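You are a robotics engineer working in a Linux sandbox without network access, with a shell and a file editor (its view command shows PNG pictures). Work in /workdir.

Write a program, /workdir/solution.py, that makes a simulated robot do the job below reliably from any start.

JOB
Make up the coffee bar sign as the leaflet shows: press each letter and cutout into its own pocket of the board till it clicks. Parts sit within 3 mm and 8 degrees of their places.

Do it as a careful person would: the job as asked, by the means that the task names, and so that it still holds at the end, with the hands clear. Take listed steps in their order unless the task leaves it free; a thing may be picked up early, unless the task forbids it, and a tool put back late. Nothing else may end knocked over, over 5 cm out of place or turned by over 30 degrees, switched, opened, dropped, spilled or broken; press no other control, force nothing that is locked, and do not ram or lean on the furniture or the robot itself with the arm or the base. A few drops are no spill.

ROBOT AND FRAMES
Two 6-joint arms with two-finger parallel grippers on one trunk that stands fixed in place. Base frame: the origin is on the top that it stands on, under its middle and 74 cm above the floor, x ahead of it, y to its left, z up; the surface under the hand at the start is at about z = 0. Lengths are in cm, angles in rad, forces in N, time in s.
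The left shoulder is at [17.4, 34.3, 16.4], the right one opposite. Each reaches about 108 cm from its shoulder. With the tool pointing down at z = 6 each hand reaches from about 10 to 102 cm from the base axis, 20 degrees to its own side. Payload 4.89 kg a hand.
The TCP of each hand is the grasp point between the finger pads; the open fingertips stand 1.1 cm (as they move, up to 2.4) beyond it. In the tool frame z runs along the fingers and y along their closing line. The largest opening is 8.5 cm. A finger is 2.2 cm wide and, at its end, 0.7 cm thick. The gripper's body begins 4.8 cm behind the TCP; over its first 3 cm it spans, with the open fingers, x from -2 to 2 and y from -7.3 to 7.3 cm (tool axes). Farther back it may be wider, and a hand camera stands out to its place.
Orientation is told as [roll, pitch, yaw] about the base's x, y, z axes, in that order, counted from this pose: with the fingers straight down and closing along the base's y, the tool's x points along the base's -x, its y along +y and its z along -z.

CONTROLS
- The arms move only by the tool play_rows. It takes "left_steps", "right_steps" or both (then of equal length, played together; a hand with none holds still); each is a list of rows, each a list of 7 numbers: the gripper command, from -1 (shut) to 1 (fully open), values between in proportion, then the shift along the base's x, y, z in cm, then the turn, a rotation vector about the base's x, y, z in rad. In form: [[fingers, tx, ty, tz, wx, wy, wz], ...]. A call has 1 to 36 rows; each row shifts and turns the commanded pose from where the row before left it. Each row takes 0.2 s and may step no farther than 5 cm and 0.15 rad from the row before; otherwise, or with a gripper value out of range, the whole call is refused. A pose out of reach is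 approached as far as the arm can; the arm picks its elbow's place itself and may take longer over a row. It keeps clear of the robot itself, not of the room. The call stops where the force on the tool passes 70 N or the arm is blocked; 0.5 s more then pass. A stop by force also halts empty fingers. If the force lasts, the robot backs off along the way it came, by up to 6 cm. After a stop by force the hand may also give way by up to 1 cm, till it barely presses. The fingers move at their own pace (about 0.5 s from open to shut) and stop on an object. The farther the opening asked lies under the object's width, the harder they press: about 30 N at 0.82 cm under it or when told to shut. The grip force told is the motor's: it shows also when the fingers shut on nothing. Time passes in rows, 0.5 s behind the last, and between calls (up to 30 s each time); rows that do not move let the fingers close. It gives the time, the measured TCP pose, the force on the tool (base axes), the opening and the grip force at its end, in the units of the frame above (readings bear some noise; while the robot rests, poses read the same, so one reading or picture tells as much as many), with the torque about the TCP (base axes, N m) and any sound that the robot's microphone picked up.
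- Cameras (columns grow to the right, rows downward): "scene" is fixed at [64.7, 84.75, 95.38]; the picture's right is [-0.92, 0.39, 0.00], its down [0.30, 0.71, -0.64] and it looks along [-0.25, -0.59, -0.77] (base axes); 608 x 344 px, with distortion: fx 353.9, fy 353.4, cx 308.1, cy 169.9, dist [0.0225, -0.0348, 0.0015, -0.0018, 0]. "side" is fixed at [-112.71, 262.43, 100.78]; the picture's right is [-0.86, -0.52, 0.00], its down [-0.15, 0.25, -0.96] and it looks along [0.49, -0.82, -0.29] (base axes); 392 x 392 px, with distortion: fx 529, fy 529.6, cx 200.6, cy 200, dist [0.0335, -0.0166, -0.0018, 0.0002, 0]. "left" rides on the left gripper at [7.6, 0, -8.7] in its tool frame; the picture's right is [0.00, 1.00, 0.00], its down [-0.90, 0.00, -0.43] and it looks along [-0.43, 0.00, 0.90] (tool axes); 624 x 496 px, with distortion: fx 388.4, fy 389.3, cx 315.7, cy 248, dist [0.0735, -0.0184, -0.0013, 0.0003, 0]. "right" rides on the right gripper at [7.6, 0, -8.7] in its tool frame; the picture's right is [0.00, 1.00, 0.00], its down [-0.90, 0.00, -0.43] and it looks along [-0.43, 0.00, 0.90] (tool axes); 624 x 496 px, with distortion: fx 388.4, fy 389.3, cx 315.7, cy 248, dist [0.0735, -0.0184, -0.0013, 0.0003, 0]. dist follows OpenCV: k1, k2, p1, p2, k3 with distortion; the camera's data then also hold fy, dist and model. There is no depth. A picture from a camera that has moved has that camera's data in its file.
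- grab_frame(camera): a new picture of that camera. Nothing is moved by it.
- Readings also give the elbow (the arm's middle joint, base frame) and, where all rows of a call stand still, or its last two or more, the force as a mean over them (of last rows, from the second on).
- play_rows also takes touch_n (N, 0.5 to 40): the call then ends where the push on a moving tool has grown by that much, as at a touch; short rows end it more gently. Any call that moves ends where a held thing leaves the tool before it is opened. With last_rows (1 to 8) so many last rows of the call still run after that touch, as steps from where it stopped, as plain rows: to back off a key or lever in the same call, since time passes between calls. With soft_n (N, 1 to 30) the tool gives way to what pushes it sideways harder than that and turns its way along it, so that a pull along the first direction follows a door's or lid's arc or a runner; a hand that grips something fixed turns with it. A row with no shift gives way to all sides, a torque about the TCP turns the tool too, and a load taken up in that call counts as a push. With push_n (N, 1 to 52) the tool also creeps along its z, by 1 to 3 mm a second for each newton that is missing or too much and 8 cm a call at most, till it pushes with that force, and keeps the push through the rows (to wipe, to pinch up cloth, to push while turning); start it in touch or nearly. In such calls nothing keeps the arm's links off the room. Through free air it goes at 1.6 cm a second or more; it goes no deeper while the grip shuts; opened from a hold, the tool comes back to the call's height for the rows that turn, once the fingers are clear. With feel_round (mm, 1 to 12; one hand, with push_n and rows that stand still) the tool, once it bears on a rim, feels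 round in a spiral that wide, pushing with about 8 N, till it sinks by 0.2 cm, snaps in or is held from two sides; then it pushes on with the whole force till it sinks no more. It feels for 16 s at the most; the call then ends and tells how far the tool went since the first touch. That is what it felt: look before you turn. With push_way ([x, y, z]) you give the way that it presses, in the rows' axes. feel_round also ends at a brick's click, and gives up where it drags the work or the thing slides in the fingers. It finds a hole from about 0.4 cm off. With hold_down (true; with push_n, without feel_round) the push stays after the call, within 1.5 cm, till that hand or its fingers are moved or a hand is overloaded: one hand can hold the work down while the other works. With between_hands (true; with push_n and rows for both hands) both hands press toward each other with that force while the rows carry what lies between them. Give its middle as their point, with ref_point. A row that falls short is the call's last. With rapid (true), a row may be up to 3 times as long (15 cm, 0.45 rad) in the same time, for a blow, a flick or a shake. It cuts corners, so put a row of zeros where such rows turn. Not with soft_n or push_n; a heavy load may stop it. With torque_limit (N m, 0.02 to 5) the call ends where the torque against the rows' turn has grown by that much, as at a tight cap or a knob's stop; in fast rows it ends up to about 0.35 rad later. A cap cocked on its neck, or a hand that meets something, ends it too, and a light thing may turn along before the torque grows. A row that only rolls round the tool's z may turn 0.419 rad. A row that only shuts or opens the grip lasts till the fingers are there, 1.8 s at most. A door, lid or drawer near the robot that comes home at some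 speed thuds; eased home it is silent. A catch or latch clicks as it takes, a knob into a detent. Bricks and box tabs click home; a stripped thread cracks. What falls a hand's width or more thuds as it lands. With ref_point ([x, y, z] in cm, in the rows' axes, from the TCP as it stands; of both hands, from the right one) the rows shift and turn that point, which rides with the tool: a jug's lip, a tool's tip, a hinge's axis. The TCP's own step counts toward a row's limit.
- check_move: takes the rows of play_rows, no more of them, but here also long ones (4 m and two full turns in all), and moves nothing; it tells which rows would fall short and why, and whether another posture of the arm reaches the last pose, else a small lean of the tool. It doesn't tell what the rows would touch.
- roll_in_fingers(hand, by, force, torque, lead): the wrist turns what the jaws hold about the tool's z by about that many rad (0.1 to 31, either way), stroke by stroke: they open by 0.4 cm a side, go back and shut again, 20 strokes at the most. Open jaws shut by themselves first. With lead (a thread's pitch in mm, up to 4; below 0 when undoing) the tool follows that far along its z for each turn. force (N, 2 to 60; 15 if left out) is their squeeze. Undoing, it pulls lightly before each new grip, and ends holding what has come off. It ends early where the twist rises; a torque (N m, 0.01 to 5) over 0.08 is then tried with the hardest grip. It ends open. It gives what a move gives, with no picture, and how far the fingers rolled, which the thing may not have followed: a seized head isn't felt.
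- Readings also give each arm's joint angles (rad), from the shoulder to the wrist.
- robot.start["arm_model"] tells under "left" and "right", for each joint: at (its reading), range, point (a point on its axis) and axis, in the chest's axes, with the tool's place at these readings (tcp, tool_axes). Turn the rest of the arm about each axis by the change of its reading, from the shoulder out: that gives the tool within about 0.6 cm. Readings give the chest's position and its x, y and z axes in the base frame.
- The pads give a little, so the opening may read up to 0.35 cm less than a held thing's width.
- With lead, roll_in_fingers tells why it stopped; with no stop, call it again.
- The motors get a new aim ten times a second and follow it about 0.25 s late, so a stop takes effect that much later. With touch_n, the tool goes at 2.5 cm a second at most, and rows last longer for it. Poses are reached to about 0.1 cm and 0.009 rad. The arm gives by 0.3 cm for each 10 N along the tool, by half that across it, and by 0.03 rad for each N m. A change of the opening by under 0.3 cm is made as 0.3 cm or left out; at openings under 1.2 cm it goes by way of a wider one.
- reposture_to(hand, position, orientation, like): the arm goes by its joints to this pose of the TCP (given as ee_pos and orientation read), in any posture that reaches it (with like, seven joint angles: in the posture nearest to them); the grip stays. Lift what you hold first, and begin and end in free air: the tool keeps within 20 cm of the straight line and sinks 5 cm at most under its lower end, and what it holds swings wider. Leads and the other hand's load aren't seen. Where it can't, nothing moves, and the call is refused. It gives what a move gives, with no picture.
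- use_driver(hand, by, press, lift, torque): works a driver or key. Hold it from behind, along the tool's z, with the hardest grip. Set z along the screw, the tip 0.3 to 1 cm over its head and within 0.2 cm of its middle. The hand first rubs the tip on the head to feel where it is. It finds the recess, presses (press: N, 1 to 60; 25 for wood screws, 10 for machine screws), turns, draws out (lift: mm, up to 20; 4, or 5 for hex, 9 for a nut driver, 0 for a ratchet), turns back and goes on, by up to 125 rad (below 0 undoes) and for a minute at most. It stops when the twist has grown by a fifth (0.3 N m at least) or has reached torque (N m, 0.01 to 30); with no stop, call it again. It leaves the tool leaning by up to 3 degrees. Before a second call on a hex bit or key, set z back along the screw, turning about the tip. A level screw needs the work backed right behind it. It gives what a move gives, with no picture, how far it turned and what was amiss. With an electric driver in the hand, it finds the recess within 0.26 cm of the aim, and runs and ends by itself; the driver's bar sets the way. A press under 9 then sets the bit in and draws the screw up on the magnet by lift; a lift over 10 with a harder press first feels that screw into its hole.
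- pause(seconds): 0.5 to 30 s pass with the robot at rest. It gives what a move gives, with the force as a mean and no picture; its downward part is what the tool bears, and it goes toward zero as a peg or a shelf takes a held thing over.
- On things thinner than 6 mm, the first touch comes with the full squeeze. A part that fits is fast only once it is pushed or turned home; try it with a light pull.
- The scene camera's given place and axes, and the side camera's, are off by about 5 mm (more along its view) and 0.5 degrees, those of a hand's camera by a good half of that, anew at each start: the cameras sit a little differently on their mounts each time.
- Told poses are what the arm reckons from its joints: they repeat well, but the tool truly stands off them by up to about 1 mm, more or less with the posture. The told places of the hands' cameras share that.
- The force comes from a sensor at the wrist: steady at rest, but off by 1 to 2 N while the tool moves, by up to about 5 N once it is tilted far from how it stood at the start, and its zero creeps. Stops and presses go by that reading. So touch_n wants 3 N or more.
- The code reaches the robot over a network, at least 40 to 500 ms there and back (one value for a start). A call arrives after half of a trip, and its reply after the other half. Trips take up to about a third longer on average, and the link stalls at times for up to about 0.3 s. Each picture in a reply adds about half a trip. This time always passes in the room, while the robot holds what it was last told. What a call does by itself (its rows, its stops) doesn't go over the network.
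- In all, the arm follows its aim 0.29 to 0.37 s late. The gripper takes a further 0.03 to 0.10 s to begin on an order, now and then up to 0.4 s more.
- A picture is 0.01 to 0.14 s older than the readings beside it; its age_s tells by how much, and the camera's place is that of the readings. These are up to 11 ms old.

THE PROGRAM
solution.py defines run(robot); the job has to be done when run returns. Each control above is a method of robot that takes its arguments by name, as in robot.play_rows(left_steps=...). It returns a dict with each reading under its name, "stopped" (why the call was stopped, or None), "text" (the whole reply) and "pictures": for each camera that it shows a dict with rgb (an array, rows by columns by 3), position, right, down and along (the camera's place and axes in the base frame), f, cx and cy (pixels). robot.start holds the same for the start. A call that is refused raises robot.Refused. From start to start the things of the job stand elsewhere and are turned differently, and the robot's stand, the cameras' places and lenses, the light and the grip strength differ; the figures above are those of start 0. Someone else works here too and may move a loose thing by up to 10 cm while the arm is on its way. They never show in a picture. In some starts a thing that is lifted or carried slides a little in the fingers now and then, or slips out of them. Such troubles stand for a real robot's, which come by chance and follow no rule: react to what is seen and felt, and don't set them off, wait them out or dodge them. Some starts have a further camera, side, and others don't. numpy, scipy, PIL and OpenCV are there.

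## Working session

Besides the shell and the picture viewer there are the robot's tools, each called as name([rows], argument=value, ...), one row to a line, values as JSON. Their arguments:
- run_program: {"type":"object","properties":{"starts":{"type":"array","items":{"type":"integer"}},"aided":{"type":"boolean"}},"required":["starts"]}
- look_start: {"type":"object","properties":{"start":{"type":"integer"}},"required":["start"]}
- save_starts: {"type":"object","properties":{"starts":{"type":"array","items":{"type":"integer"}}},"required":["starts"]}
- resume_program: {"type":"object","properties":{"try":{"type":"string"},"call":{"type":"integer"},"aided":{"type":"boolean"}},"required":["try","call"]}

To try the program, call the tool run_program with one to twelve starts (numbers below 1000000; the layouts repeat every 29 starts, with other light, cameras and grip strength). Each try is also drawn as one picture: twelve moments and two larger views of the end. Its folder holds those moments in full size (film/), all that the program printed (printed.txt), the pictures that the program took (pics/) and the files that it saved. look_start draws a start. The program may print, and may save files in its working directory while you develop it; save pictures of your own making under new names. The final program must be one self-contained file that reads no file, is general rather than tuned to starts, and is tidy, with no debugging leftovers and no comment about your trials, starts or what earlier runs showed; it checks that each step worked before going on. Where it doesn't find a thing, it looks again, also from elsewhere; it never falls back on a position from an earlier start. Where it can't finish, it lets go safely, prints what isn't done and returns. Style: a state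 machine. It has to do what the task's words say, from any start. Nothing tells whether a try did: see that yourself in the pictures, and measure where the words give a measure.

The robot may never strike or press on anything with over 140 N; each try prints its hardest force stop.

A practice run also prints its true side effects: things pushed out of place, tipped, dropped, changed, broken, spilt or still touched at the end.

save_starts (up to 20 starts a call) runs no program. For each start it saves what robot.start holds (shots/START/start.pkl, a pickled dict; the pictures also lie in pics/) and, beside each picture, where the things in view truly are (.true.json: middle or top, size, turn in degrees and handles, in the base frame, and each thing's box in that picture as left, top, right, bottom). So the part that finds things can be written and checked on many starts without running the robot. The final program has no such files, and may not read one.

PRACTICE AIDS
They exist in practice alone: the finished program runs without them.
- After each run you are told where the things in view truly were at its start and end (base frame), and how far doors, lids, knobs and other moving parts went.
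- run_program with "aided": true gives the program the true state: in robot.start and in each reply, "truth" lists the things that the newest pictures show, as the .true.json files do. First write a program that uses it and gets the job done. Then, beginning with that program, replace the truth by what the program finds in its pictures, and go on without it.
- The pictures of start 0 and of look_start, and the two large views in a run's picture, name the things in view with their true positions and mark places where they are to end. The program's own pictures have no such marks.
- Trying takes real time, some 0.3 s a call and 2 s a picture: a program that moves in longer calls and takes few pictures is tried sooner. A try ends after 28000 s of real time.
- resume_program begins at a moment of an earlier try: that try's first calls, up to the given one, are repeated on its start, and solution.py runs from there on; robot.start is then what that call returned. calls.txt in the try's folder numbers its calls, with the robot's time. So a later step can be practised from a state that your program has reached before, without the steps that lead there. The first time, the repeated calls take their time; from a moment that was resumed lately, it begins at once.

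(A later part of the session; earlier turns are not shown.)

```bash
cd /workdir && cat src/p5_see.py
```

```text
# ---------------------------------------------------------------- finding things in pictures

# Colours as the first two tones, with the table top as white.
COLOURS = {"table": (0, 0), "face": (-0.05, -0.03), "wood": (0.17, -0.27), "cream": (0.03, -0.085),
           "yellow": (0.2, -0.55), "red": (0.64, -0.08), "brown": (0.31, -0.19), "blue": (-0.1, 0.03)}
# How far a guessed pose may be off, along and about x, y and z.
LYING = (3, 3, 0.06, 0.01, 0.01, 0.3)
ANYHOW = (1, 1, 1, 0.3, 0.3, 0.3)
IN_FINGERS = (0.3, 0.3, 0.06, 0.01, 0.01, 0.06)
GRIPPED = (0.08, 0.1, 0.1, 0.02, 0.04, 0.04)
ROUGH_BOARD = (3, 3, 0.4, 0.012, 0.012, 0.3)
KNOWN_BOARD = (0.5, 0.5, 0.06, 0.003, 0.003, 0.02)
NEAR = (14, 9, 5, 3, 2)                     # pixels within which edges are sought, round by round, from close by


def fit_edges(views, edges_at, pose, spread, reaches, axes=np.eye(3)):
    """Moves a pose until the model's edges lie on the pictures'. `edges_at(view, pose)` gives points,
    directions and the tones that change across each. Returns the pose, the share of edges found and
    their number."""
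    expected, frame = pose, np.kron(np.eye(2), axes)
    stiffness = frame @ np.diag(1 / np.square(spread)) @ frame.T
    for reach in reaches:
        rows = np.vstack([edge_misses(view, pose, *edges_at(view, pose), reach) for view in views])
        if len(rows) < 12:
            return pose, 0.0, 0
        miss, strength, slopes = rows[:, 0], rows[:, 1], rows[:, 2:]
        step, pull = np.zeros(6), stiffness @ step_between(pose, expected)
        for width in (1.0, 0.6, 0.4, 0.3):
            weight = strength / (1 + ((miss - slopes @ step) / (0.3 + width * reach / 2)) ** 2) ** 2
            weighted = slopes.T * weight / (1 + reach / 4) ** 2
            step = np.linalg.solve(weighted @ slopes + stiffness, weighted @ miss + pull)
        pose = stepped(pose, step)
    found = strength * np.exp(-0.5 * ((miss - slopes @ step) / 1.3) ** 2)
    return pose, found.mean(), found.sum()


def edge_misses(view, pose, points, along, change, reach):
    """For each edge point in sight: how far off the picture's edge is, how sure, and how a step moves it."""
    points, along = moved(pose, points), along @ pose[:3, :3].T
    pixels = view.project(points)
    shown = view.shows(pixels, 4)
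    if not shown.any():
        return np.zeros((0, 8))
    points, along, change, pixels = points[shown], along[shown], change[shown], pixels[shown]
    tangent = unit(view.project(points + 0.02 * along) - pixels)
    normal = tangent[:, ::-1] * (1, -1)
    slopes = ((view.project(points + 1e-4 * np.eye(3)[:, None]) - pixels) * normal).sum(-1).T / 1e-4
    return np.column_stack([*nearest_edges(view, pixels, tangent, normal, change, reach),
                            slopes, np.cross(points - pose[:3, 3], slopes)])


def nearest_edges(view, pixels, tangent, normal, change, reach):
    """Along each normal, the offset of the best edge and how sure it is (0 to 1)."""
    across = np.arange(-reach - 4, reach + 5.0)
    line = pixels[:, None] + across[:, None] * normal[:, None]
    profile = np.mean([view.sample(view.tones, line + shift * tangent[:, None]) for shift in (-2, 0, 2)], 0)
    steps = (profile[:, 2:] - profile[:, :-2])
    steps = (steps[:, :-2] + 2 * steps[:, 1:-1] + steps[:, 2:]) / 4
    size = np.linalg.norm(steps * change[:, None], axis=-1)
    across, inner = across[3:-3], size[:, 1:-1]
    peak = (inner >= size[:, :-2]) & (inner >= size[:, 2:]) & view.shows(line[:, 3:-3])
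    best = (peak * np.minimum(inner, 1.5 + 0.2 * inner) * np.exp(-0.5 * (across / reach) ** 2)).argmax(1)
    rows = np.arange(len(best))
    before, top, after = size[rows, best], size[rows, best + 1], size[rows, best + 2]
    offset = across[best] + np.clip(0.5 * (after - before) / np.maximum(2 * top - before - after, 1e-6), -0.5, 0.5)
    return offset, peak[rows, best] * top ** 4 / (top ** 4 + 0.6 ** 4)


def fit_part(views, kind, pose, spread, reaches, axes=np.eye(3)):
    hue = 1 / min(0.35 * np.linalg.norm(COLOURS[kind.colour]), 0.07)
    points, along, first, second = np.moveaxis(kind.edges, 1, 0)

    def edges_at(view, pose):
        eye = moved(inverse(pose), view.eye)
        sight = unit(eye - points)
        facing = np.c_[(sight * first).sum(1), (sight * second).sum(1)]
        ray = (points + 0.04 * (first + second))[:, None] + np.linspace(0.15, 4.5, 24)[:, None] * sight[:, None]
        shown = (facing.max(1) > 0.1) & ~kind.contains(ray).any(1)
        crease = facing.min(1) > 0
        top = first[:, 2] * eye[2] > 0
        wide = facing.max(1) * THICK * view.focal[0] / np.linalg.norm(eye) > 4
        use = shown & (top | (~crease & wide))
        change = np.where(top[:, None], (hue, hue, 1 / 0.12), (hue, hue, 1 / 0.3))
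        return points[use], along[use], change[use]

    return fit_edges(views, edges_at, pose, spread, reaches, axes)


def fit_board(view, room, pose, spread, reaches=(10, 6, 3, 2)):
    """Fits the board's outline, the rims of its open pockets and the top edges of the seated parts."""
    hues = (1 / 0.07, 1 / 0.07)
    rings = [(BOARD.rings[0], BOARD.half, 0.6, 1.5, 1 / 0.15)]
    covered = np.zeros_like(view.hidden)
    for i, (kind, x, y) in enumerate(POCKETS):
        if i in room.filled:
            rings += [(ring + (x, y), BOARD.half - POCKET_DEPTH + THICK, 0.4, 0.1, 1 / 0.12) for ring in kind.rings]
            view.cover(covered, moved(seat_pose(pose, i), kind.corners * 1.05))
        else:
            rings.append((POCKET_RIMS[i], BOARD.half, 0.3, 0.1, 0))
    edges = []
    for ring, z, spacing, trim, light in rings:
        spots, sides = along_ring(ring, spacing, trim)
        points, along = lifted(spots, z), np.cross(UP, lifted(outward(ring), 0))[sides]
        free = (z > BOARD.half) | (view.sample(covered, view.project(moved(pose, points))[None])[0] == 0)
        edges.append(np.stack([points, along, np.tile((*hues, light), (len(points), 1))])[:, free])
    edges = np.concatenate(edges, 1)
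    return fit_edges([view], lambda *_: edges, pose, spread, reaches)


def fit_mount(sightings, board):
    """The correction of a hand camera's told place, and the board's pose, that fit all sightings best.
    A sighting is the camera's told pose with the board's pose as seen from the camera."""
    def unpack(values):
        return pose_of(values[:3], values[3:6]), board @ flat_pose(*values[6:8], 0, values[8])

    def misfit(values):
        mount, pose = unpack(values)
        return np.concatenate([values[:6] / np.repeat((0.3, 0.006), 3)] + [
            step_between(pose, told @ mount @ seen) / (0.05, 0.05, 0.06, 0.003, 0.003, 0.003)
            for told, seen in sightings])

    return unpack(least_squares(misfit, np.zeros(9), loss="soft_l1", f_scale=2).x)


def contrast(image, shown, width):
    """What differs from its surroundings, and zero where nothing is in sight."""
    shown = shown.astype(np.float32)
    around = cv2.GaussianBlur(image * shown, (0, 0), width) / (cv2.GaussianBlur(shown, (0, 0), width) + 1e-3)
    return np.clip(image - around, -0.5, 0.5) * shown


def find_board(view, room):
    """The board's pose, if enough of it is in this picture."""
    cell, size = 0.5, 90
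    middle = np.array([32, 0, BOARD_SIZE[2]])
    red = cv2.GaussianBlur(view.tones[..., 0] + view.tones[..., 2], (0, 0), 1.5)
    patch = contrast(*view.flattened(red, middle, (180, 240), cell), 2 / cell)
    guesses = []
    for yaw in np.arange(0, 2 * np.pi, 0.06):
        drawn = np.full((size, size), 200, np.uint8)
        for ring, shade in [(BOARD.rings[0], 0)] + [(rim, 255) for rim in POCKET_RIMS]:
            corners = moved(flat_pose(0, 0, 0, yaw), lifted(ring, 0))[:, :2] / cell + (size - 1) / 2
            cv2.fillPoly(drawn, [np.int32(corners * 16)], shade, cv2.LINE_AA, 4)
        model = contrast(drawn / np.float32(255), np.ones_like(drawn), 2 / cell)
        _, score, _, place = cv2.minMaxLoc(cv2.matchTemplate(patch, model, cv2.TM_CCORR))
        x, y = middle[:2] + (np.array(place) + (size - np.array(patch.shape[::-1])) / 2) * cell
        guesses.append((score, flat_pose(x, y, BOARD.half, yaw)))
    guesses.sort(key=lambda guess: -guess[0])
    pose, quality, count = max((fit_board(view, room, pose, ROUGH_BOARD) for _, pose in guesses[:4]),
                               key=lambda fit: fit[1] * fit[2])
    return flat_pose(*pose[:2, 3], BOARD.half, yaw_of(pose)) if quality > 0.6 and count > 100 else None


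def find_leaflet(views):
    """The leaflet's pose by the pattern of its pictures, and how well they match (0 to 1)."""
    cell, wide, high = 0.5, 92, 54
    drawn = np.full((high, wide), 170, np.uint8)
    sheet = [(-21, 0), (21, 0), (21, 30), (-21, 30)]
    for shade, corners in [(1.0, sheet)] + LEAFLET_PICTURES:
        cv2.fillPoly(drawn, [np.int32((np.array(corners) / cell + ((wide - 1) / 2, 3)) * 16)], 255 * shade, cv2.LINE_AA, 4)
    model = contrast(np.log(drawn.astype(np.float32)), np.ones_like(drawn), 2.5 / cell)
    right, up = np.meshgrid(np.arange(-130, 130.5) * cell, (np.arange(high) - 3) * cell)
    sheet = np.stack([np.where(up > 0, up * np.sin(LEAFLET_LEAN), up), -right, up.clip(0) * np.cos(LEAFLET_LEAN)], -1)
    lights = [cv2.GaussianBlur(view.tones[..., 2], (0, 0), 2) for view in views]

    def match(x, yaw):
        plane = flat_pose(x, 0, 0, yaw)
        product, energy = 0, 0
        for view, light in zip(views, lights):
            pixels = view.project(moved(plane, sheet))
            shown = view.shows(pixels)
            patch = contrast(view.sample(light, pixels), shown, 2.5 / cell)
            product += cv2.matchTemplate(patch, model, cv2.TM_CCORR)[0]
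            energy += cv2.matchTemplate(patch * patch + np.float32(0.01) * shown, np.ones_like(model), cv2.TM_CCORR)[0] / 2
            energy += cv2.matchTemplate(shown.astype(np.float32), model * model, cv2.TM_CCORR)[0] / 2
        score = product / (energy + 0.25 * (model * model).sum())
        along = right[0, score.argmax()] + (wide - 1) / 2 * cell
        return score.max(), x, yaw, plane @ flat_pose(0, -along, 0)

    best = max((match(x, yaw) for x in np.arange(42, 70, 1.5) for yaw in np.arange(-0.4, 0.41, 0.08)),
               key=lambda m: m[0])
    for size in (1, 0.5, 0.5, 0.25):
        best = max((match(best[1] + size * a, best[2] + size * b) for a in (-1, 0, 1) for b in (-0.05, 0, 0.05)),
                   key=lambda m: m[0])
    return best[3], best[0]


def colour_labels(view, room):
    """For each pixel the number of its colour in COLOURS."""
    size = (view.width // 8, view.height // 8)
    pixels = np.stack(np.meshgrid(*[np.arange(n) * 8 + 3.5 for n in size]), -1)
    points = view.on_level(pixels, BOARD.half).reshape(pixels.shape[:2] + (3,))
    on_board = room.over_board(points, 1.0)
    scale = view.focal[0] / view.eye[2]
    hues = cv2.GaussianBlur(view.tones[..., :2], (0, 0), 0.8 + 0.04 * scale)
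    # the table's own colour drifts a little with glare and shade
    small = cv2.resize(hues, size, interpolation=cv2.INTER_AREA)
    bare = (view.shows(pixels) & ~on_board & (np.linalg.norm(small, axis=-1) < 0.045)).astype(np.float32)
    drift = cv2.GaussianBlur(small * bare[..., None], (0, 0), 0.4 * scale)
    drift /= cv2.GaussianBlur(bare, (0, 0), 0.4 * scale)[..., None] + 0.05
    hues -= cv2.resize(drift, hues.shape[1::-1])
    off_board = cv2.resize(np.float32(~on_board), hues.shape[1::-1], interpolation=cv2.INTER_NEAREST)
    distances = []
    for name, colour in COLOURS.items():
        colour = np.float32(colour)
        palest = 0.75 - 0.3 * off_board * (np.linalg.norm(colour) > 0.2)
        amount = np.clip(hues @ colour / max(colour @ colour, 1e-6), palest, 1.2)
        distances.append(np.linalg.norm(hues - amount[..., None] * colour, axis=-1)
                         + off_board * (name in ("face", "wood")))
    return np.argmin(distances, 0)


def has_colour(labels, colour):
    return labels == list(COLOURS).index(colour)


def draw_part(image, kind, pose, project):
    """Marks the part's silhouette; `project` turns points of the room into places in the image."""
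    ends = [[np.int32(16 * project(moved(pose, lifted(ring, z)))) for ring in kind.rings]
            for z in (kind.half, -kind.half)]
    for end in ends:
        cv2.fillPoly(image, end, 1, shift=4)
    for top, bottom in zip(*ends):
        for i in range(len(top)):
            cv2.fillConvexPoly(image, np.array([top[i - 1], top[i], bottom[i], bottom[i - 1]]), 1, shift=4)
    return image


class Patch:
    """A picture's votes for and against a part (1 to -1), laid on a level plane round a point.
    `shifts` are the moves of a part that are to be scored."""

    def __init__(self, view, votes, middle, cell, shifts):
        self.view, self.middle, self.cell, self.size = view, middle, cell, round(9.6 / cell)
        cells = np.rint(self._project(middle + shifts) - (self.size - 1) / 2).astype(int)
        extra = np.abs(cells).max() + 1
        self.columns, self.rows = (cells + extra).T
        self.votes = np.prod(view.flattened(votes, middle, (self.size + 2 * extra,) * 2, cell), 0, np.float32)
        self.inner = self.votes[extra:-extra, extra:-extra]

    def _project(self, points):
        rays = points - self.view.eye
        spots = self.view.eye + rays * (self.middle[2] - self.view.eye[2]) / rays[:, 2:]
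        return (spots - self.middle)[:, :2] / self.cell + (self.size - 1) / 2

    def _drawn(self, kind, pose):
        return draw_part(np.zeros((self.size, self.size), np.float32), kind, pose, self._project)

    def scores(self, kind, pose):
        return cv2.matchTemplate(self.votes, self._drawn(kind, pose), cv2.TM_CCORR)[self.rows, self.columns]

    def areas(self, kind, pose):
        """Of the part's silhouette: how much has votes for it, how much has any votes, and all of it."""
        drawn = self._drawn(kind, pose)
        return (drawn * self.inner.clip(0)).sum(), (drawn * np.abs(self.inner)).sum(), drawn.sum()


def match_part(views, votes, guesses, spread, slack, tries, lift=0.0, cell=0.1):
    """The Part that fits best. Each guess (kind, pose) may be `slack` cm off sideways and `lift` in height."""
    middle = np.mean([pose[:3, 3] for _, pose in guesses], 0)
    sideways = np.arange(-slack, slack + 0.01, cell)
    shifts = np.stack(np.meshgrid(sideways, sideways, np.arange(-lift, lift + 0.01, 0.3)), -1).reshape(-1, 3)
    patches = [Patch(view, vote, middle, cell, shifts) for view, vote in zip(views, votes)]
    ranked = []
    for kind, pose in guesses:
        scores = sum(patch.scores(kind, pose) for patch in patches)
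        ranked.append((scores.max(), kind, shifted(pose, shifts[scores.argmax()])))
    ranked.sort(key=lambda entry: -entry[0])
    reaches = [int(np.ceil(views[0].scale(middle) * cm)) + 1 for cm in (0.1 + 1.2 * cell, 0.05 + cell, 0.08, 0.04)]
    tried, fitted = [], []
    for _, kind, pose in ranked:
        if not any(kind is k and np.all(np.less(kind.gap(pose, p), (0.5, 0.2))) for k, p in tried):
            tried.append((kind, pose))
            pose, edges, _ = fit_part(views, kind, pose, spread, reaches)
            fitted.append((*np.sum([patch.areas(kind, pose) for patch in patches], 0), edges, kind, pose))
        if len(tried) == tries:
            break
    most = max(fit[0] for fit in fitted)
    quality, kind, pose = max(((edges * inside / (seen + most - inside + 1) * np.sqrt(seen / (area + 1)), kind, pose)
                               for inside, seen, area, edges, kind, pose in fitted), key=lambda fit: fit[0])
    return Part(kind, pose, quality, np.linalg.norm(middle - views[0].eye))


def yawed(kind, rest, count):
    """The poses that look different among so many turns of a resting pose about the upright."""
    alike = any(rest[2, :3] @ turn[:3, :3] @ rest[2, :3] > 0.999 for turn in kind.symmetries[1:])
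    return [flat_pose(0, 0, 0, 2 * np.pi * i / count) @ rest for i in range(count // 2 if alike else count)]


def find_parts(view, room):
    """The parts that lie on the table in a picture."""
    kinds = [kind for kind in KINDS.values() if room.missing(kind) > 0]
    labels, hidden = colour_labels(view, room), view.hidden
    brush = np.ones((2 * int(0.2 * view.focal[0] / view.eye[2]) + 1,) * 2, np.uint8)
    found = []
    for colour in sorted({kind.colour for kind in kinds}):
        coloured, view.hidden = has_colour(labels, colour), hidden.copy()
        for part in room.seated():
            view.hide(part.kind, part.pose)
        for _ in range(2):      # parts that touch make one blob: the second round takes what the first left
            rest = cv2.morphologyEx(np.uint8(coloured & (view.hidden == 0)), cv2.MORPH_OPEN, brush)
            _, _, boxes, centres = cv2.connectedComponentsWithStats(cv2.morphologyEx(rest, cv2.MORPH_CLOSE, brush))
            for box, centre in zip(boxes[1:], centres[1:]):
                point, right, below = view.on_level(centre + np.array([(0, 0), (1, 0), (0, 1)]), THICK / 2)
                pixel = np.linalg.norm(np.cross(right - point, below - point))
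                if (not 2 < box[4] * pixel < 100 or np.linalg.norm(point - view.eye) > 75
                        or not room.over_table(point) or room.over_board(view.on_level(centre, BOARD_SIZE[2] + 0.6))):
                    continue
                slack = max(1.2, np.sqrt(pixel) * max(box[2:4]) / 2 - 2.5)
                part = identify(view, room, coloured, [k for k in kinds if k.colour == colour], centre, slack)
                if part.quality > 0.35 and not room.over_board(part.pose[:3, 3]):
                    found.append(part)
                    view.hide(part.kind, part.pose)
                else:
                    view.hidden[box[1]:box[1] + box[3], box[0]:box[0] + box[2]] = 1
    view.hidden = hidden
    return found


def identify(view, room, coloured, kinds, pixel, slack):
    """The part at a blob of colour: one that lies as parts mostly do, or else in any other way."""
    def best(rests, tries):
        guesses = [(kind, shifted(pose, view.on_level(pixel, rest[2, 3])[0] * (1, 1, 0)))
                   for kind, rest in rests for pose in yawed(kind, rest, 30)]
        return match_part([view], [np.float32(2 * coloured - 1)], guesses, LYING, slack, tries)

    part = best([(kind, rest) for kind in kinds for rest in kind.usual_rests], 5)
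    if part.quality < 0.85 and any(kind in room.fallen for kind in kinds):
        other = best([(kind, rest) for kind in kinds if kind in room.fallen for rest in kind.rests], 10)
        part = other if other.quality > part.quality + 0.05 else part
    part.pose = part.kind.settled(part.pose)
    return part


def note_parts(view, room):
    """Brings the room's list of loose parts up to date with a picture; returns the parts taken from it."""
    found = find_parts(view, room)
    for old in [part for part in room.loose if part.on_table()]:
        distance = np.linalg.norm(old.pose[:3, 3] - view.eye)
        new = min(found, key=lambda part: gap(part.pose, old.pose)[0], default=None)
        if new is None or gap(new.pose, old.pose)[0] > 2:
            in_sight = view.shows(view.project(moved(old.pose, old.kind.corners * 1.3))).all()
            if in_sight and distance < old.distance + 10 and not room.over_board(
                    view.on_level(view.project(old.pose[:3, 3]), BOARD_SIZE[2] + THICK), 1):
                room.loose.remove(old)
        elif new.quality > min(old.quality * old.distance / distance, 0.65):
            new.succeed(old)
            room.loose.remove(old)
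        else:
            found.remove(new)
    room.loose += found
    return found


def stray_votes(view, room, colour):
    """Per pixel: 1 where the colour shows and no known part accounts for it, 0 where a known part
    looks the same or may stand in front, and -1 elsewhere."""
    alike, others = np.zeros_like(view.hidden), np.zeros_like(view.hidden)
    for part in room.seated() + room.loose:
        if view.shows(view.project(moved(part.pose, part.kind.corners))).any():
            draw_part(alike if part.kind.colour == colour else others, part.kind, part.pose, view.project)
    alike = cv2.dilate(alike, np.ones((5, 5), np.uint8))
    return np.float32(np.where(has_colour(colour_labels(view, room), colour), 1, others - 1.0) * (1 - alike))


def stray_place(views, votes, room, around, reach):
    """Where, within reach of a place, the pictures agree on most of a stray colour; or None."""
    if not views:
        return None
    cell, size = 0.2, int(10 * reach)
    x, y = np.meshgrid(*[(np.arange(size) - (size - 1) / 2) * cell] * 2)
    places = []
    for z in (1.0, 2.0, 3.0, 4.0):
        middle = np.r_[around[:2], z]
        patches = [np.prod(view.flattened(vote, middle, (size, size), cell), 0, np.float32)
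                   for view, vote in zip(views, votes)]
        agreed = cv2.morphologyEx(np.mean(patches, 0).clip(0), cv2.MORPH_OPEN, np.ones((2, 2), np.uint8))
        points = middle + np.stack([x, y, 0 * x], -1)
        amount = cv2.GaussianBlur(agreed * room.over_table(points), (0, 0), 1.2 / cell)
        places.append((amount.max(), points.reshape(-1, 3)[amount.argmax()]))
    amount, place = max(places, key=lambda entry: entry[0])
    return np.r_[place[:2], 2.6] if amount > 0.08 else None


def find_stray(views, votes, kind, place):
    """The part near a place, however it lies or leans, from pictures of several sides."""
    leans = [np.zeros(3)] + [angle * direction(360 * i / count) for angle, count in ((0.3, 6), (0.6, 10))
                             for i in range(count)]
    ups = []
    for rest in (pose_of(rotvec=lean) @ rest for lean in leans for rest in kind.rests):
        if all(up[2, :3] @ turn[:3, :3] @ rest[2, :3] < 0.975 for up in ups for turn in kind.symmetries):
            ups.append(rest)
    guesses = [(kind, shifted(pose, place - pose[:3, 3])) for up in ups for pose in yawed(kind, up, 24)]
    return match_part(views, votes, guesses, ANYHOW, 1.8, 25, lift=2.1, cell=0.2)


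def fit_held(view, kind, tool, held, pushed):
    """The pose of the part in the fingers, or None. Since it was at `held` it may have swung and sunk
    or, if it was pushed on, have risen."""
    fits = []
    for sunk, swing in itertools.product(np.arange(-4 * pushed, 7) * 0.2, (0, -0.12, 0.12)):
        guess = shifted(tool @ stepped(held, np.array([0, 0, 0, 0, swing, 0])), -sunk * UP)
        pose, share, count = fit_part([view], kind, guess, GRIPPED, NEAR[2:], tool[:3, :3])
        fits.append((count * (0.85 if sunk or swing else 1), share, pose))
    _, share, pose = max(fits, key=lambda fit: fit[0])
    return pose if share > 0.35 else None


def is_seated(view, board, pocket, within=0.17):
    kind, seat = POCKETS[pocket][0], seat_pose(board, pocket)
    if view.shows(view.project(moved(seat, kind.corners))).mean() < 0.7:
        return False
    pose, share, _ = fit_part([view], kind, seat, (0.5, 0.5, 0.05, 0.02, 0.02, 0.2), (6, 4, 2))
    distance, angle = gap(pose, seat)
    return share > 0.55 and distance < within and angle < 0.1
```

```bash
cd /workdir && cat src/p6_hands.py src/p7_scout.py src/dev_log.py sv.py hv.py lg.sh build.py
```

```text
# ---------------------------------------------------------------- driving the robot

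GIVE = 0.022                    # cm that an arm yields for each newton, at the least
SQUEEZE = 1.3                   # how far under a part's width the fingers are told to shut


class Trouble(Exception):
    """A step did not go as planned."""


class Slipped(Exception):
    """The held part has left the fingers."""


class Hands:
    """Moves the arms, keeps their latest readings and takes pictures."""

    MAX_ROWS = 36

    def __init__(self, robot, room):
        self.robot, self.room = robot, room
        self.reading = robot.start
        self.asked = {arm: FULL_OPENING for arm in room.arms}
        self.mounts = {arm: np.eye(4) for arm in room.arms}
        self.whites = {arm: np.ones(3) for arm in room.arms}
        self.holding = False
        self.clicked = False
        self.pops = []          # where the hand was when some seated part was heard to come loose

    def postures(self):
        return {arm: self.posture(arm) for arm in self.room.arms}

    def pose(self, arm):
        pose = pose_of(self.reading[arm.name + "_ee_pos"])
        pose[:3, :3] = Rotation.from_euler("xyz", self.reading[arm.name + "_orientation"]).as_matrix()
        return pose @ pose_of(rotvec=(0, np.pi, 0))

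    def posture(self, arm):
        return arm.posture(self.pose(arm))

    def opening(self, arm):
        return float(np.clip(self.reading[arm.name + "_opening"], 0, FULL_OPENING))

    def rows(self, arm, steps):
        grip = float(np.clip(2 * self.asked[arm] / FULL_OPENING - 1, -1, 1))
        return [[grip, *map(float, step)] for step in steps]

    def play(self, arm, steps, **options):
        """Plays the steps; returns why they were stopped, or None."""
        rows = self.rows(arm, steps)
        for first in range(0, len(rows), self.MAX_ROWS):
            self.reading = self.robot.play_rows(**{arm.name + "_steps": rows[first:first + self.MAX_ROWS]}, **options)
            self.listen(arm)
            stopped = self.reading["stopped"]
            if self.holding and (self.opening(arm) < self.asked[arm] + 0.3 or "left the tool" in str(stopped)):
                self.holding = False
                raise Slipped
            if stopped:
                return stopped
        return None

    def listen(self, arm):
        for sound in re.findall("snap|pop", str(self.reading.get("heard"))):
            if sound == "pop" and not (self.holding and self.clicked):
                self.pops.append(self.pose(arm)[:3, 3])
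            self.clicked = sound == "snap"

    def steps_through(self, arm, *legs):
        """Steps along straight legs, each given as (pose at its end, cm per row)."""
        steps, pose = [], self.pose(arm)
        for goal, pace in legs:
            step, pose = step_between(pose, goal), goal
            count = int(max(np.linalg.norm(step[:3]) / pace, np.linalg.norm(step[3:]) / ROW_TURN)) + 1
            steps += [step / count] * count
        return steps

    def straight(self, arm, goal, pace=2.0, **options):
        return self.play(arm, self.steps_through(arm, (goal, pace)), **options)

    def rise(self, arm, by):
        if by > 0.05:
            self.straight(arm, shifted(self.pose(arm), by * UP))

    def clear(self, arm, load=None):
        """Rises till the hand and its load are above all that lies on the table."""
        balls = np.vstack(gripper_balls(self.opening(arm)))
        lowest = (moved(self.pose(arm), balls[:, :3])[:, 2] - balls[:, 3]).min()
        if load is not None:
            lowest = min(lowest, moved(self.pose(arm), load)[:, 2].min())
        if lowest < self.room.travel_height():
            self.rise(arm, self.room.travel_height() + 0.4 - lowest)

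    def press(self, arm, force):
        self.play(arm, [np.zeros(6)] * 6, push_n=force, push_way=[0, 0, -1])

    def unload(self, arm):
        """Backs off by as much as the arm has given under its push."""
        for _ in range(3):
            force = self.reading[arm.name + "_force"][2]
            if force > 6:
                self.rise(arm, GIVE * force)

    def open(self, arm, opening):
        self.asked[arm], self.holding = opening, False
        self.play(arm, [np.zeros(6)])

    def grip(self, arm, width):
        self.asked[arm], self.holding, self.clicked = max(width - SQUEEZE, 0), True, False
        self.play(arm, [np.zeros(6)])

    def way_to(self, arm, goal, load=None):
        opening = max(self.opening(arm), self.asked[arm])
        return self.room.route(arm, self.posture(arm), goal, opening, load, self.posture(self.room.other(arm)))

    def can_reach(self, arm, tool, rise):
        """Asks the robot whether the hand gets to a pose from so far above it; if not, the pose is barred."""
        way = self.way_to(arm, arm.posture(raised(tool, rise)))
        if way is not None:
            postures = np.vstack([np.linspace(a, b, 7)[1:] for a, b in zip(way, way[1:])])
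            poses = [self.pose(arm), *arm.pose(postures), tool]
            answer = self.robot.check_move(**{arm.name + "_steps": self.rows(arm, map(step_between, poses, poses[1:]))})
            short = re.search(r"fall short: row ([\d, ]+)", answer["text"])
            if not short or max(map(int, re.findall(r"\d+", short[1]))) < len(poses) - 2:
                return True
        self.room.barred.append((arm, arm.posture(tool)))
        return False

    def travel(self, arm, goal, load=None):
        """Goes to a posture round whatever is in the way."""
        self.clear(arm, load)
        way = self.way_to(arm, goal, load)
        if way is None:
            self.room.barred.append((arm, goal))
            raise Trouble(f"the {arm.name} arm has no free way")
        poses = [self.pose(arm)]
        for a, b in zip(way, way[1:]):
            fine = arm.pose(np.linspace(a, b, 60))
            rows = [max(np.divide(gap(p, q), (ROW_SHIFT, ROW_TURN))) for p, q in zip(fine, fine[1:])]
            used = np.r_[0, np.cumsum(rows)]
            pace = np.r_[0.5, np.ones(max(0, int(np.ceil(used[-1] - 1)))), 0.5]
            shares = np.interp(np.cumsum(pace) / pace.sum() * used[-1], used, np.linspace(0, 1, 60))
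            poses += list(arm.pose(a + shares[:, None] * (b - a)))
            poses.append(poses[-1])
        self.play(arm, [step_between(p, q) for p, q in zip(poses, poses[1:-1])])
        self.confirm(arm, poses[-1])

    def confirm(self, arm, goal):
        distance, angle = gap(self.pose(arm), goal)
        if distance > 0.7 or angle > 0.06:
            self.room.barred.append((arm, arm.posture(goal)))
            raise Trouble(f"the {arm.name} arm fell short of its goal")

    def park(self, arm):
        if row_count(self.posture(arm), arm.parked) > 0.3:
            self.travel(arm, arm.parked)

    def go_look(self, arm, posture):
        """A picture from this posture, with the fingers wide and the other arm out of the way."""
        self.park(self.room.other(arm))
        self.clear(arm)
        self.asked[arm] = FULL_OPENING
        self.travel(arm, posture)
        return self.look(arm)

    def look(self, arm, picture=None):
        picture = picture or self.robot.grab_frame(camera=arm.name)["pictures"][arm.name]
        balls = np.vstack([a.balls(self.posture(a), self.opening(a)) for a in self.room.arms])
        eye = moved(self.pose(arm), CAMERA_IN_TOOL[:3, 3])
        balls = balls[np.linalg.norm(balls[:, :3] - eye, axis=1) > balls[:, 3] + 4]
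        view = View(picture, self.mounts[arm], balls, self.room.tall_things())
        pixels = np.stack(np.meshgrid(range(4, view.width, 8), range(4, view.height, 8)), -1).reshape(-1, 2)
        points = view.on_level(pixels, 0)
        bare = pixels[view.shows(pixels) & self.room.over_table(points) & ~self.room.over_board(points, 3)]
        if len(bare) > 600:
            colours = cv2.blur(view.rgb.astype(np.float32), (5, 5))[bare[:, 1], bare[:, 0]] + 1e-3
            self.whites[arm] = np.median(colours / colours[:, 1:2], 0)
        view.balance(self.whites[arm])
        return view


# ---------------------------------------------------------------- where to look

class Scout:
    """Keeps track of the patches of the table that still want a look and picks the view that shows most."""

    HIGH = 36.0

    def __init__(self, room):
        self.room = room
        self.cells = np.array([(x, y, 1.0) for x in range(-6, 70, 4) for y in range(-78, 82, 4)])
        self.wanted = np.zeros(len(self.cells))
        self.views = []
        for arm in room.arms:
            postures = np.array([(-arm.side * turn, reach, self.HIGH, pitch, lean, roll)
                                 for turn in np.arange(-1.2, 1.6, 0.3) for reach in (30, 42, 54)
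                                 for pitch, lean, roll in [(0.25, 0, 0), (0.75, 0, 0), (0.3, 0.4, 0), (0.7, 0.5, 0),
                                                           (0.7, -0.4, 0), (0, 0, 1.5), (0, 0, -1.5)]])
            self.views += [(arm, posture, self._in_sight(arm, posture))
                           for posture in postures[arm.in_reach(postures)]]

    def _in_sight(self, arm, posture):
        camera = arm.pose(posture) @ CAMERA_IN_TOOL
        local = moved(inverse(camera), self.cells)
        right, down = (local[:, :2] / np.maximum(local[:, 2:], 1e-3)).T
        seen = (np.abs(right) < 0.72) & (down > -0.56) & (down < np.where(np.abs(right) < 0.17, 0.5, 0.05))
        seen &= self._sharp(camera[:3, 3])
        second = self.room.other(arm)
        links = np.vstack([arm.link_centres(posture)[arm.ROOT], second.link_centres(second.parked)[arm.ROOT]])
        links -= camera[:3, 3]
        along = unit(self.cells - camera[:3, 3]) @ links.T
        missed = (links ** 2).sum(1) - along ** 2 > (np.tile(arm.LINK_RADII[arm.ROOT], 2) + 1.5) ** 2
        return seen & (missed | (along < 0)).all(1)

    def _sharp(self, eye):
        distance = np.linalg.norm(self.cells - eye, axis=1)
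        return (distance < 62) & (eye[2] / distance > 0.68)

    def want(self, centre, spread):
        """Starts afresh, with the patches round a place wanted most."""
        self.wanted = np.exp(-0.5 * (np.linalg.norm(self.cells[:, :2] - centre[:2], axis=1) / spread) ** 2) + 1e-3

    def note(self, view):
        around = self.cells[:, None] + np.array([(2.5, 0, 0), (-2.5, 0, 0), (0, 2.5, 0), (0, -2.5, 0)])
        self.wanted[view.shows(view.project(around)).all(1) & self._sharp(view.eye)] *= 0.03

    def best_views(self, now):
        """(arm, posture) by their worth; `now` holds the arms' postures. Each one handed out counts as used."""
        free = np.zeros(len(self.views), bool)
        for arm in self.room.arms:
            own = np.array([view[0] is arm for view in self.views])
            postures = np.array([view[1] for view in self.views])[own]
            free[own] = self.room.clearance(arm, postures, FULL_OPENING, travelling=True) > 0.5
        worth = []
        for arm, posture, seen in self.views:
            second = self.room.other(arm)
            rows = row_count(now[arm], posture) + row_count(now[second], second.parked)
            worth.append(self.wanted[seen].sum() / (30 + rows))
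        for i in np.argsort(worth)[::-1]:
            if free[i]:
                arm, posture, seen = self.views[i]
                self.wanted[seen] *= 0.4
                yield arm, posture

    def views_of(self, arm, point, distance, start, slant):
        """Postures in which the camera has a point in plain sight, each from as new a side as can be.
        The tool is best tilted by `slant`; the less that is, the more the camera looks from the side."""
        room, second = self.room, self.room.other(arm)
        sight = CAMERA_IN_TOOL[:3, :3] @ unit(np.array([0, -0.15, 1]))
        tool_at_point = pose_of(-CAMERA_IN_TOOL[:3, 3] - distance * sight)
        yaws, tilts = (grid.ravel() for grid in np.meshgrid(np.arange(16) * np.pi / 8, (0, 0.4, -0.3, 0.75)))
        tools = np.array([flat_pose(*point, yaw) @ pose_of(rotvec=(0, np.pi + tilt, 0)) @ tool_at_point
                          for yaw, tilt in zip(yaws, tilts)])
        postures, eyes = arm.posture(tools), (tools @ CAMERA_IN_TOOL)[:, None, :3, 3]
        rays, radii = point + np.linspace(0.35, 0.9, 8)[:, None] * (eyes - point), np.full(8, 1.5)
        links = np.vstack([a.link_centres(a.parked)[:3] for a in (arm, second)])
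        free = np.min([room.clearance(arm, postures, FULL_OPENING, travelling=True) - 0.3,
                       ball_gaps(rays, radii, links, np.tile(arm.LINK_RADII[:3], 2))]
                      + [solid_gaps(body, pose, rays, radii) for body, pose in room.tall_things()], 0) > 0
        novelty = np.full(len(yaws), 2.2)
        while free.any():
            cost = row_count(start, postures) + 50 * np.abs(tilts - slant) - 30 * novelty
            best = np.where(free, cost, np.inf).argmin()
            start, free[best] = postures[best], False
            novelty = np.minimum(novelty, np.arccos(np.cos(yaws - yaws[best])))
            yield start


STRESS = 0


def run(robot):
    import pickle, time, traceback
    job = Job(robot); hands = job.hands; room = job.room
    log = open('log.txt', 'w')
    def say(*a): print(*a, file=log, flush=True)
    r2 = lambda v, n=2: np.round(np.asarray(v, float), n).tolist()
    G = globals(); count = [0]; shots = []
    play0 = hands.play
    def play(arm, steps, **o):
        try: return play0(arm, steps, **o)
        finally:
            r = hands.reading; p = hands.pose(arm)
            extra = '' if job.target is None or job.held is None or cur[0] not in ('insert', 'press') else f' off {r2(step_between(job.target, p), 3)}'
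            say(f"   play {arm.name[0]} n={len(steps)} {o or ''} t={r['time_s']} at {r2(p[:3, 3])} F={r2(r[arm.name + '_force'], 1)} op={r[arm.name + '_opening']}{extra} {(r['stopped'] or '')[:75]} {r.get('heard') or ''}")
            if 'feel_round' in o or (r['stopped'] and 'touch_n' not in o): say('      ', {k: v for k, v in r.items() if not k.startswith(('left_', 'right_', 'chest', 'text', 'pictures', 'time', 'truth')) and 'joints allow' not in k})
            for k in ('truth',):
                if k in r: last_truth[0] = r[k]
    hands.play = play; last_truth = [None]
    look0 = hands.look
    def look(arm, picture=None):
        rep = robot.grab_frame(camera=arm.name); pic = rep['pictures'][arm.name]
        v = look0(arm, pic); count[0] += 1
        shots.append(dict(n=count[0], arm=arm.name, pic={**pic, 'rgb': cv2.imencode('.png', pic['rgb'])[1]}, state=cur[0], pocket=job.pocket, held=job.held, board=room.board, leaflet=room.leaflet,
                          filled=set(room.filled), fallen={k.name for k in room.fallen}, mount=hands.mounts[arm], white=hands.whites[arm], truth=rep.get('truth'),
                          part=None if job.move is None else job.move.part.pose, loose=[(p.kind.name, p.pose, p.quality, p.distance) for p in room.loose],
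                          reading={k: x for k, x in hands.reading.items() if k not in ('pictures', 'truth', 'text')}))
        say(f'   look #{count[0]} {arm.name}')
        return v
    hands.look = look
    def spy(name, show):
        f = G[name]
        def g(*a, **k):
            out = f(*a, **k); say('     ', name, show(out, *a)); return out
        G[name] = g
    spy('note_parts', lambda out, *a: ' '.join(f'{p.kind.name}:{p.quality:.2f}@{r2(p.pose[:2, 3], 1)}' + ('' if p.pose[2, 2] > .99 else f'z{r2(p.pose[2], 1)}') for p in out))
    spy('find_leaflet', lambda out, *a: f'{r2(out[0][:2, 3], 1)} {yaw_of(out[0]):.2f} {out[1]:.2f}')
    spy('fit_board', lambda out, v, r, p, *a: f'{r2(step_between(p, out[0]), 3)} {out[1]:.2f} {out[2]:.0f}')
    spy('fit_mount', lambda out, *a: f'{r2(step_between(np.eye(4), out[0]), 3)} board {r2(out[1][:2, 3])}')
    spy('fit_held', lambda out, v, k, tool, held, pushed: None if out is None else r2(step_between(held, inverse(tool) @ out), 3))
    spy('stray_place', lambda out, *a: None if out is None else r2(out))
    spy('is_seated', lambda out, v, b, i, *a: f'{i} {out}')
    def true_of(kind):
        ts = [t for t in (shots[-1]['truth'] or []) if t['name'].lower().split()[0] == kind.name.lower() or t['name'].lower().split()[1:2] == [kind.name.lower()]] if shots and isinstance(shots[-1]['truth'], list) else []
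        return [(t['centre'], t['yaw'], t['tilt']) for t in ts]
    spy('find_stray', lambda out, vs, votes, kind, place: f'q={out.quality:.2f} {r2(out.pose[:3, 3])} tilt {np.degrees(np.arccos(out.pose[2, 2].clip(-1, 1))):.0f} yaw {np.degrees(yaw_of(out.pose)):.0f} table={out.on_table()} seat={out.sits_at(job.seat)} true {true_of(kind)}')
    fp = G['fit_part']
    def fit_part_spy(views, kind, pose, spread, reaches, *a):
        out = fp(views, kind, pose, spread, reaches, *a)
        if reaches is NEAR or spread is IN_FINGERS: say(f'      near fit {r2(step_between(pose, out[0]), 3)} {out[1]:.2f} {out[2]:.0f}')
        return out
    G['fit_part'] = fit_part_spy
    if STRESS:
        rng = np.random.default_rng(int(abs(robot.start['left_ee_pos'][0]) * 100 + robot.start['pictures']['left']['f'] * 10)); dropped = set(); carry0 = job.carry
        def carry():
            if job.move.pocket is None or job.pocket in dropped or rng.random() > STRESS: return carry0()
            dropped.add(job.pocket); nxt = carry0(); arm = job.arm
            off = np.r_[rng.normal(size=2) * rng.choice([0.3, 3, 6]), 0]; v = np.r_[rng.normal(size=2) * rng.choice([0.0, 0.5, 1.5]), 0, 0, 0, 0].clip(-3, 3)
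            goal = shifted(hands.pose(arm), off); end = shifted(goal, 3 * v[:3])
            if room.clearance(arm, arm.posture(np.array([goal, end])), 7, True).min() > -0.5: hands.straight(arm, goal)
            else: v = v * 0
            hands.holding = False; hands.asked[arm] = job.move.grasp.width + 0.6
            say('STRESS drop', r2(off), r2(v[:2])); hands.play(arm, [v] * 3)
            raise Slipped
        job.carry = carry
    cr = hands.can_reach
    def can_reach(arm, tool, rise):
        ok = cr(arm, tool, rise)
        if not ok: say('   BARRED', arm.name, r2(tool[:3, 3]), r2(arm.posture(tool)))
        return ok
    hands.can_reach = can_reach
    sb = job.setback
    def setback(reason):
        say('!!! SETBACK', job.kind.name, reason); print(f"t={hands.reading['time_s']:.0f} #{count[0]} {job.kind.name}: {reason}"); sb(reason)
    job.setback = setback
    cur = ['']
    for name in 'survey calibrate find_board_again locate search choose approach look_below take lift_stray carry set_down align insert press withdraw release press_home lost_hold put_aside let_go inspect finish'.split():
        def wrap(f, name=name):
            def g():
                cur[0] = name; m = job.move
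                say(f'{name} [{job.pocket} {job.kind.name}] cpu={time.process_time():.0f}' + (f' w={m.grasp.width} op={m.opening:.1f} pocket={m.pocket} tilt={np.degrees(np.arccos(-m.pick[2, 2].clip(-1, 1))):.0f}' if name == 'take' else ''))
                return f()
            return g
        setattr(job, name, wrap(getattr(job, name)))
    try: job.run()
    except Exception: print(traceback.format_exc()[-1500:])
    finally:
        pickle.dump(shots, open('shots.pkl', 'wb')); log.close()
        print('robot time', hands.reading['time_s'], 'pictures', count[0], 'cpu', round(time.process_time()))
from dv import *
import sys
_c={}
def shots(run):
    if run not in _c: _c[run]=pickle.load(open(glob.glob(f'/workdir/runs/{run}*/shots.pkl')[0],'rb'))
    return _c[run]
def load(run,n):
    e=shots(run)[n-1]; arms,room,hands=setup(); arm=[a for a in arms if a.name==e['arm']][0]
    room.board,room.leaflet,room.filled,room.fallen=e['board'],e['leaflet'],set(e['filled']),{KINDS[k] for k in e['fallen']}
    room.loose=[Part(KINDS[k],*r) for k,*r in e.get('loose',[])]
    hands.mounts[arm]=e['mount']; hands.whites[arm]=e['white']; hands.reading=e['reading']
    v=hands.look(arm,{**e['pic'],'rgb':cv2.imdecode(e['pic']['rgb'],1)})
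    return e,room,hands,arm,v
def draw(im,v,kind,pose,col=(255,0,255)):
    top=np.sign(moved(inverse(pose),v.eye)[2])
    for ring in kind.rings:
        for z in (top,-top)[:1+(abs(pose[2,2])<.5)]:
            cv2.polylines(im,[np.int32(v.project(moved(pose,lifted(ring,kind.half*z)))*16)],True,col,1,cv2.LINE_AA,4)
def label(im,t): cv2.putText(im,t,(5,18),0,.6,(0,255,255),2); return im
if __name__=='__main__':
    ims=[]
    for a in sys.argv[1:]:
        if ':' in a: run,a=a.split(':')
        e,room,hands,arm,v=load(run,int(a)); im=bgr(v,False)
        if e['held'] is not None: draw(im,v,POCKETS[e['pocket']][0],hands.pose(arm)@e['held'],(0,255,0))
        else:
            for p in find_parts(v,room): draw(im,v,p.kind,p.pose); print(a,p.kind.name,round(p.quality,2),p.pose[:3,3].round(1),p.pose[2,:3].round(1))
        ims.append(label(im,f"{run[-3:]} #{a} {e['state']}"))
    M=mont(ims,3 if len(ims)!=4 else 2); s=min(1,1500/M.shape[1]); cv2.imwrite('v/see.png',cv2.resize(M,None,fx=s,fy=s,interpolation=cv2.INTER_AREA))
# crops of held-part pictures with prior (green) and fit (magenta)
from sv import *
def crop(v,pose,im,half=110,z=2):
    c=v.project(pose[:3,3]); x,y=int(c[0]),int(c[1])
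    im=cv2.copyMakeBorder(im,200,200,200,200,cv2.BORDER_CONSTANT)
    return cv2.resize(im[y+200-half:y+200+half,x+200-half:x+200+half],None,fx=z,fy=z,interpolation=cv2.INTER_CUBIC)
if __name__=='__main__':
    ims=[]
    for a in sys.argv[1:]:
        if ':' in a: run,a=a.split(':')
        e,room,hands,arm,v=load(run,int(a)); k=POCKETS[e['pocket']][0]; tool=hands.pose(arm)
        im=bgr(v,False); ims.append(label(crop(v,tool@e['held'],im.copy(),90,2),f'{run[-3:]} {a}'))
        draw(im,v,k,tool@e['held'],(0,255,0)); p=fit_held(v,k,tool,e['held'],False)
        if p is not None: draw(im,v,k,p); print(a,k.name,step_between(e['held'],inverse(tool)@p).round(2))
        ims.append(crop(v,tool@e['held'],im,90,2))
    cv2.imwrite('v/see.png',mont(ims,4))
#!/bin/bash
# lg.sh run from-look to-look
awk -v a="look #$2 " -v b="look #$3 " 'index($0,a){p=1} index($0,b){p=0} p' /workdir/runs/$1*/log.txt | sed 's/stopped in row/STOP/; s/ (\(left\|right\) hand)//; s/the force on the tool changed.*/touch/; s/cpu=[0-9]*//; s/, /,/g' | cut -c1-${4:-170}
import glob,sys
parts=sorted(glob.glob('/workdir/src/p[0-9]*.py'))
src=''.join(open(f).read() for f in parts)
open('/workdir/lib.py','w').write(src)
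if len(sys.argv)>1:
    extra='' if sys.argv[1]=='final' else open(f'/workdir/src/{sys.argv[1]}.py').read()
    if sys.argv[2:]: extra=extra.replace('STRESS = 0','STRESS = '+sys.argv[2])
    open('/workdir/solution.py','w').write(src+extra)
print(len(src.split('\n')),'lines')
```

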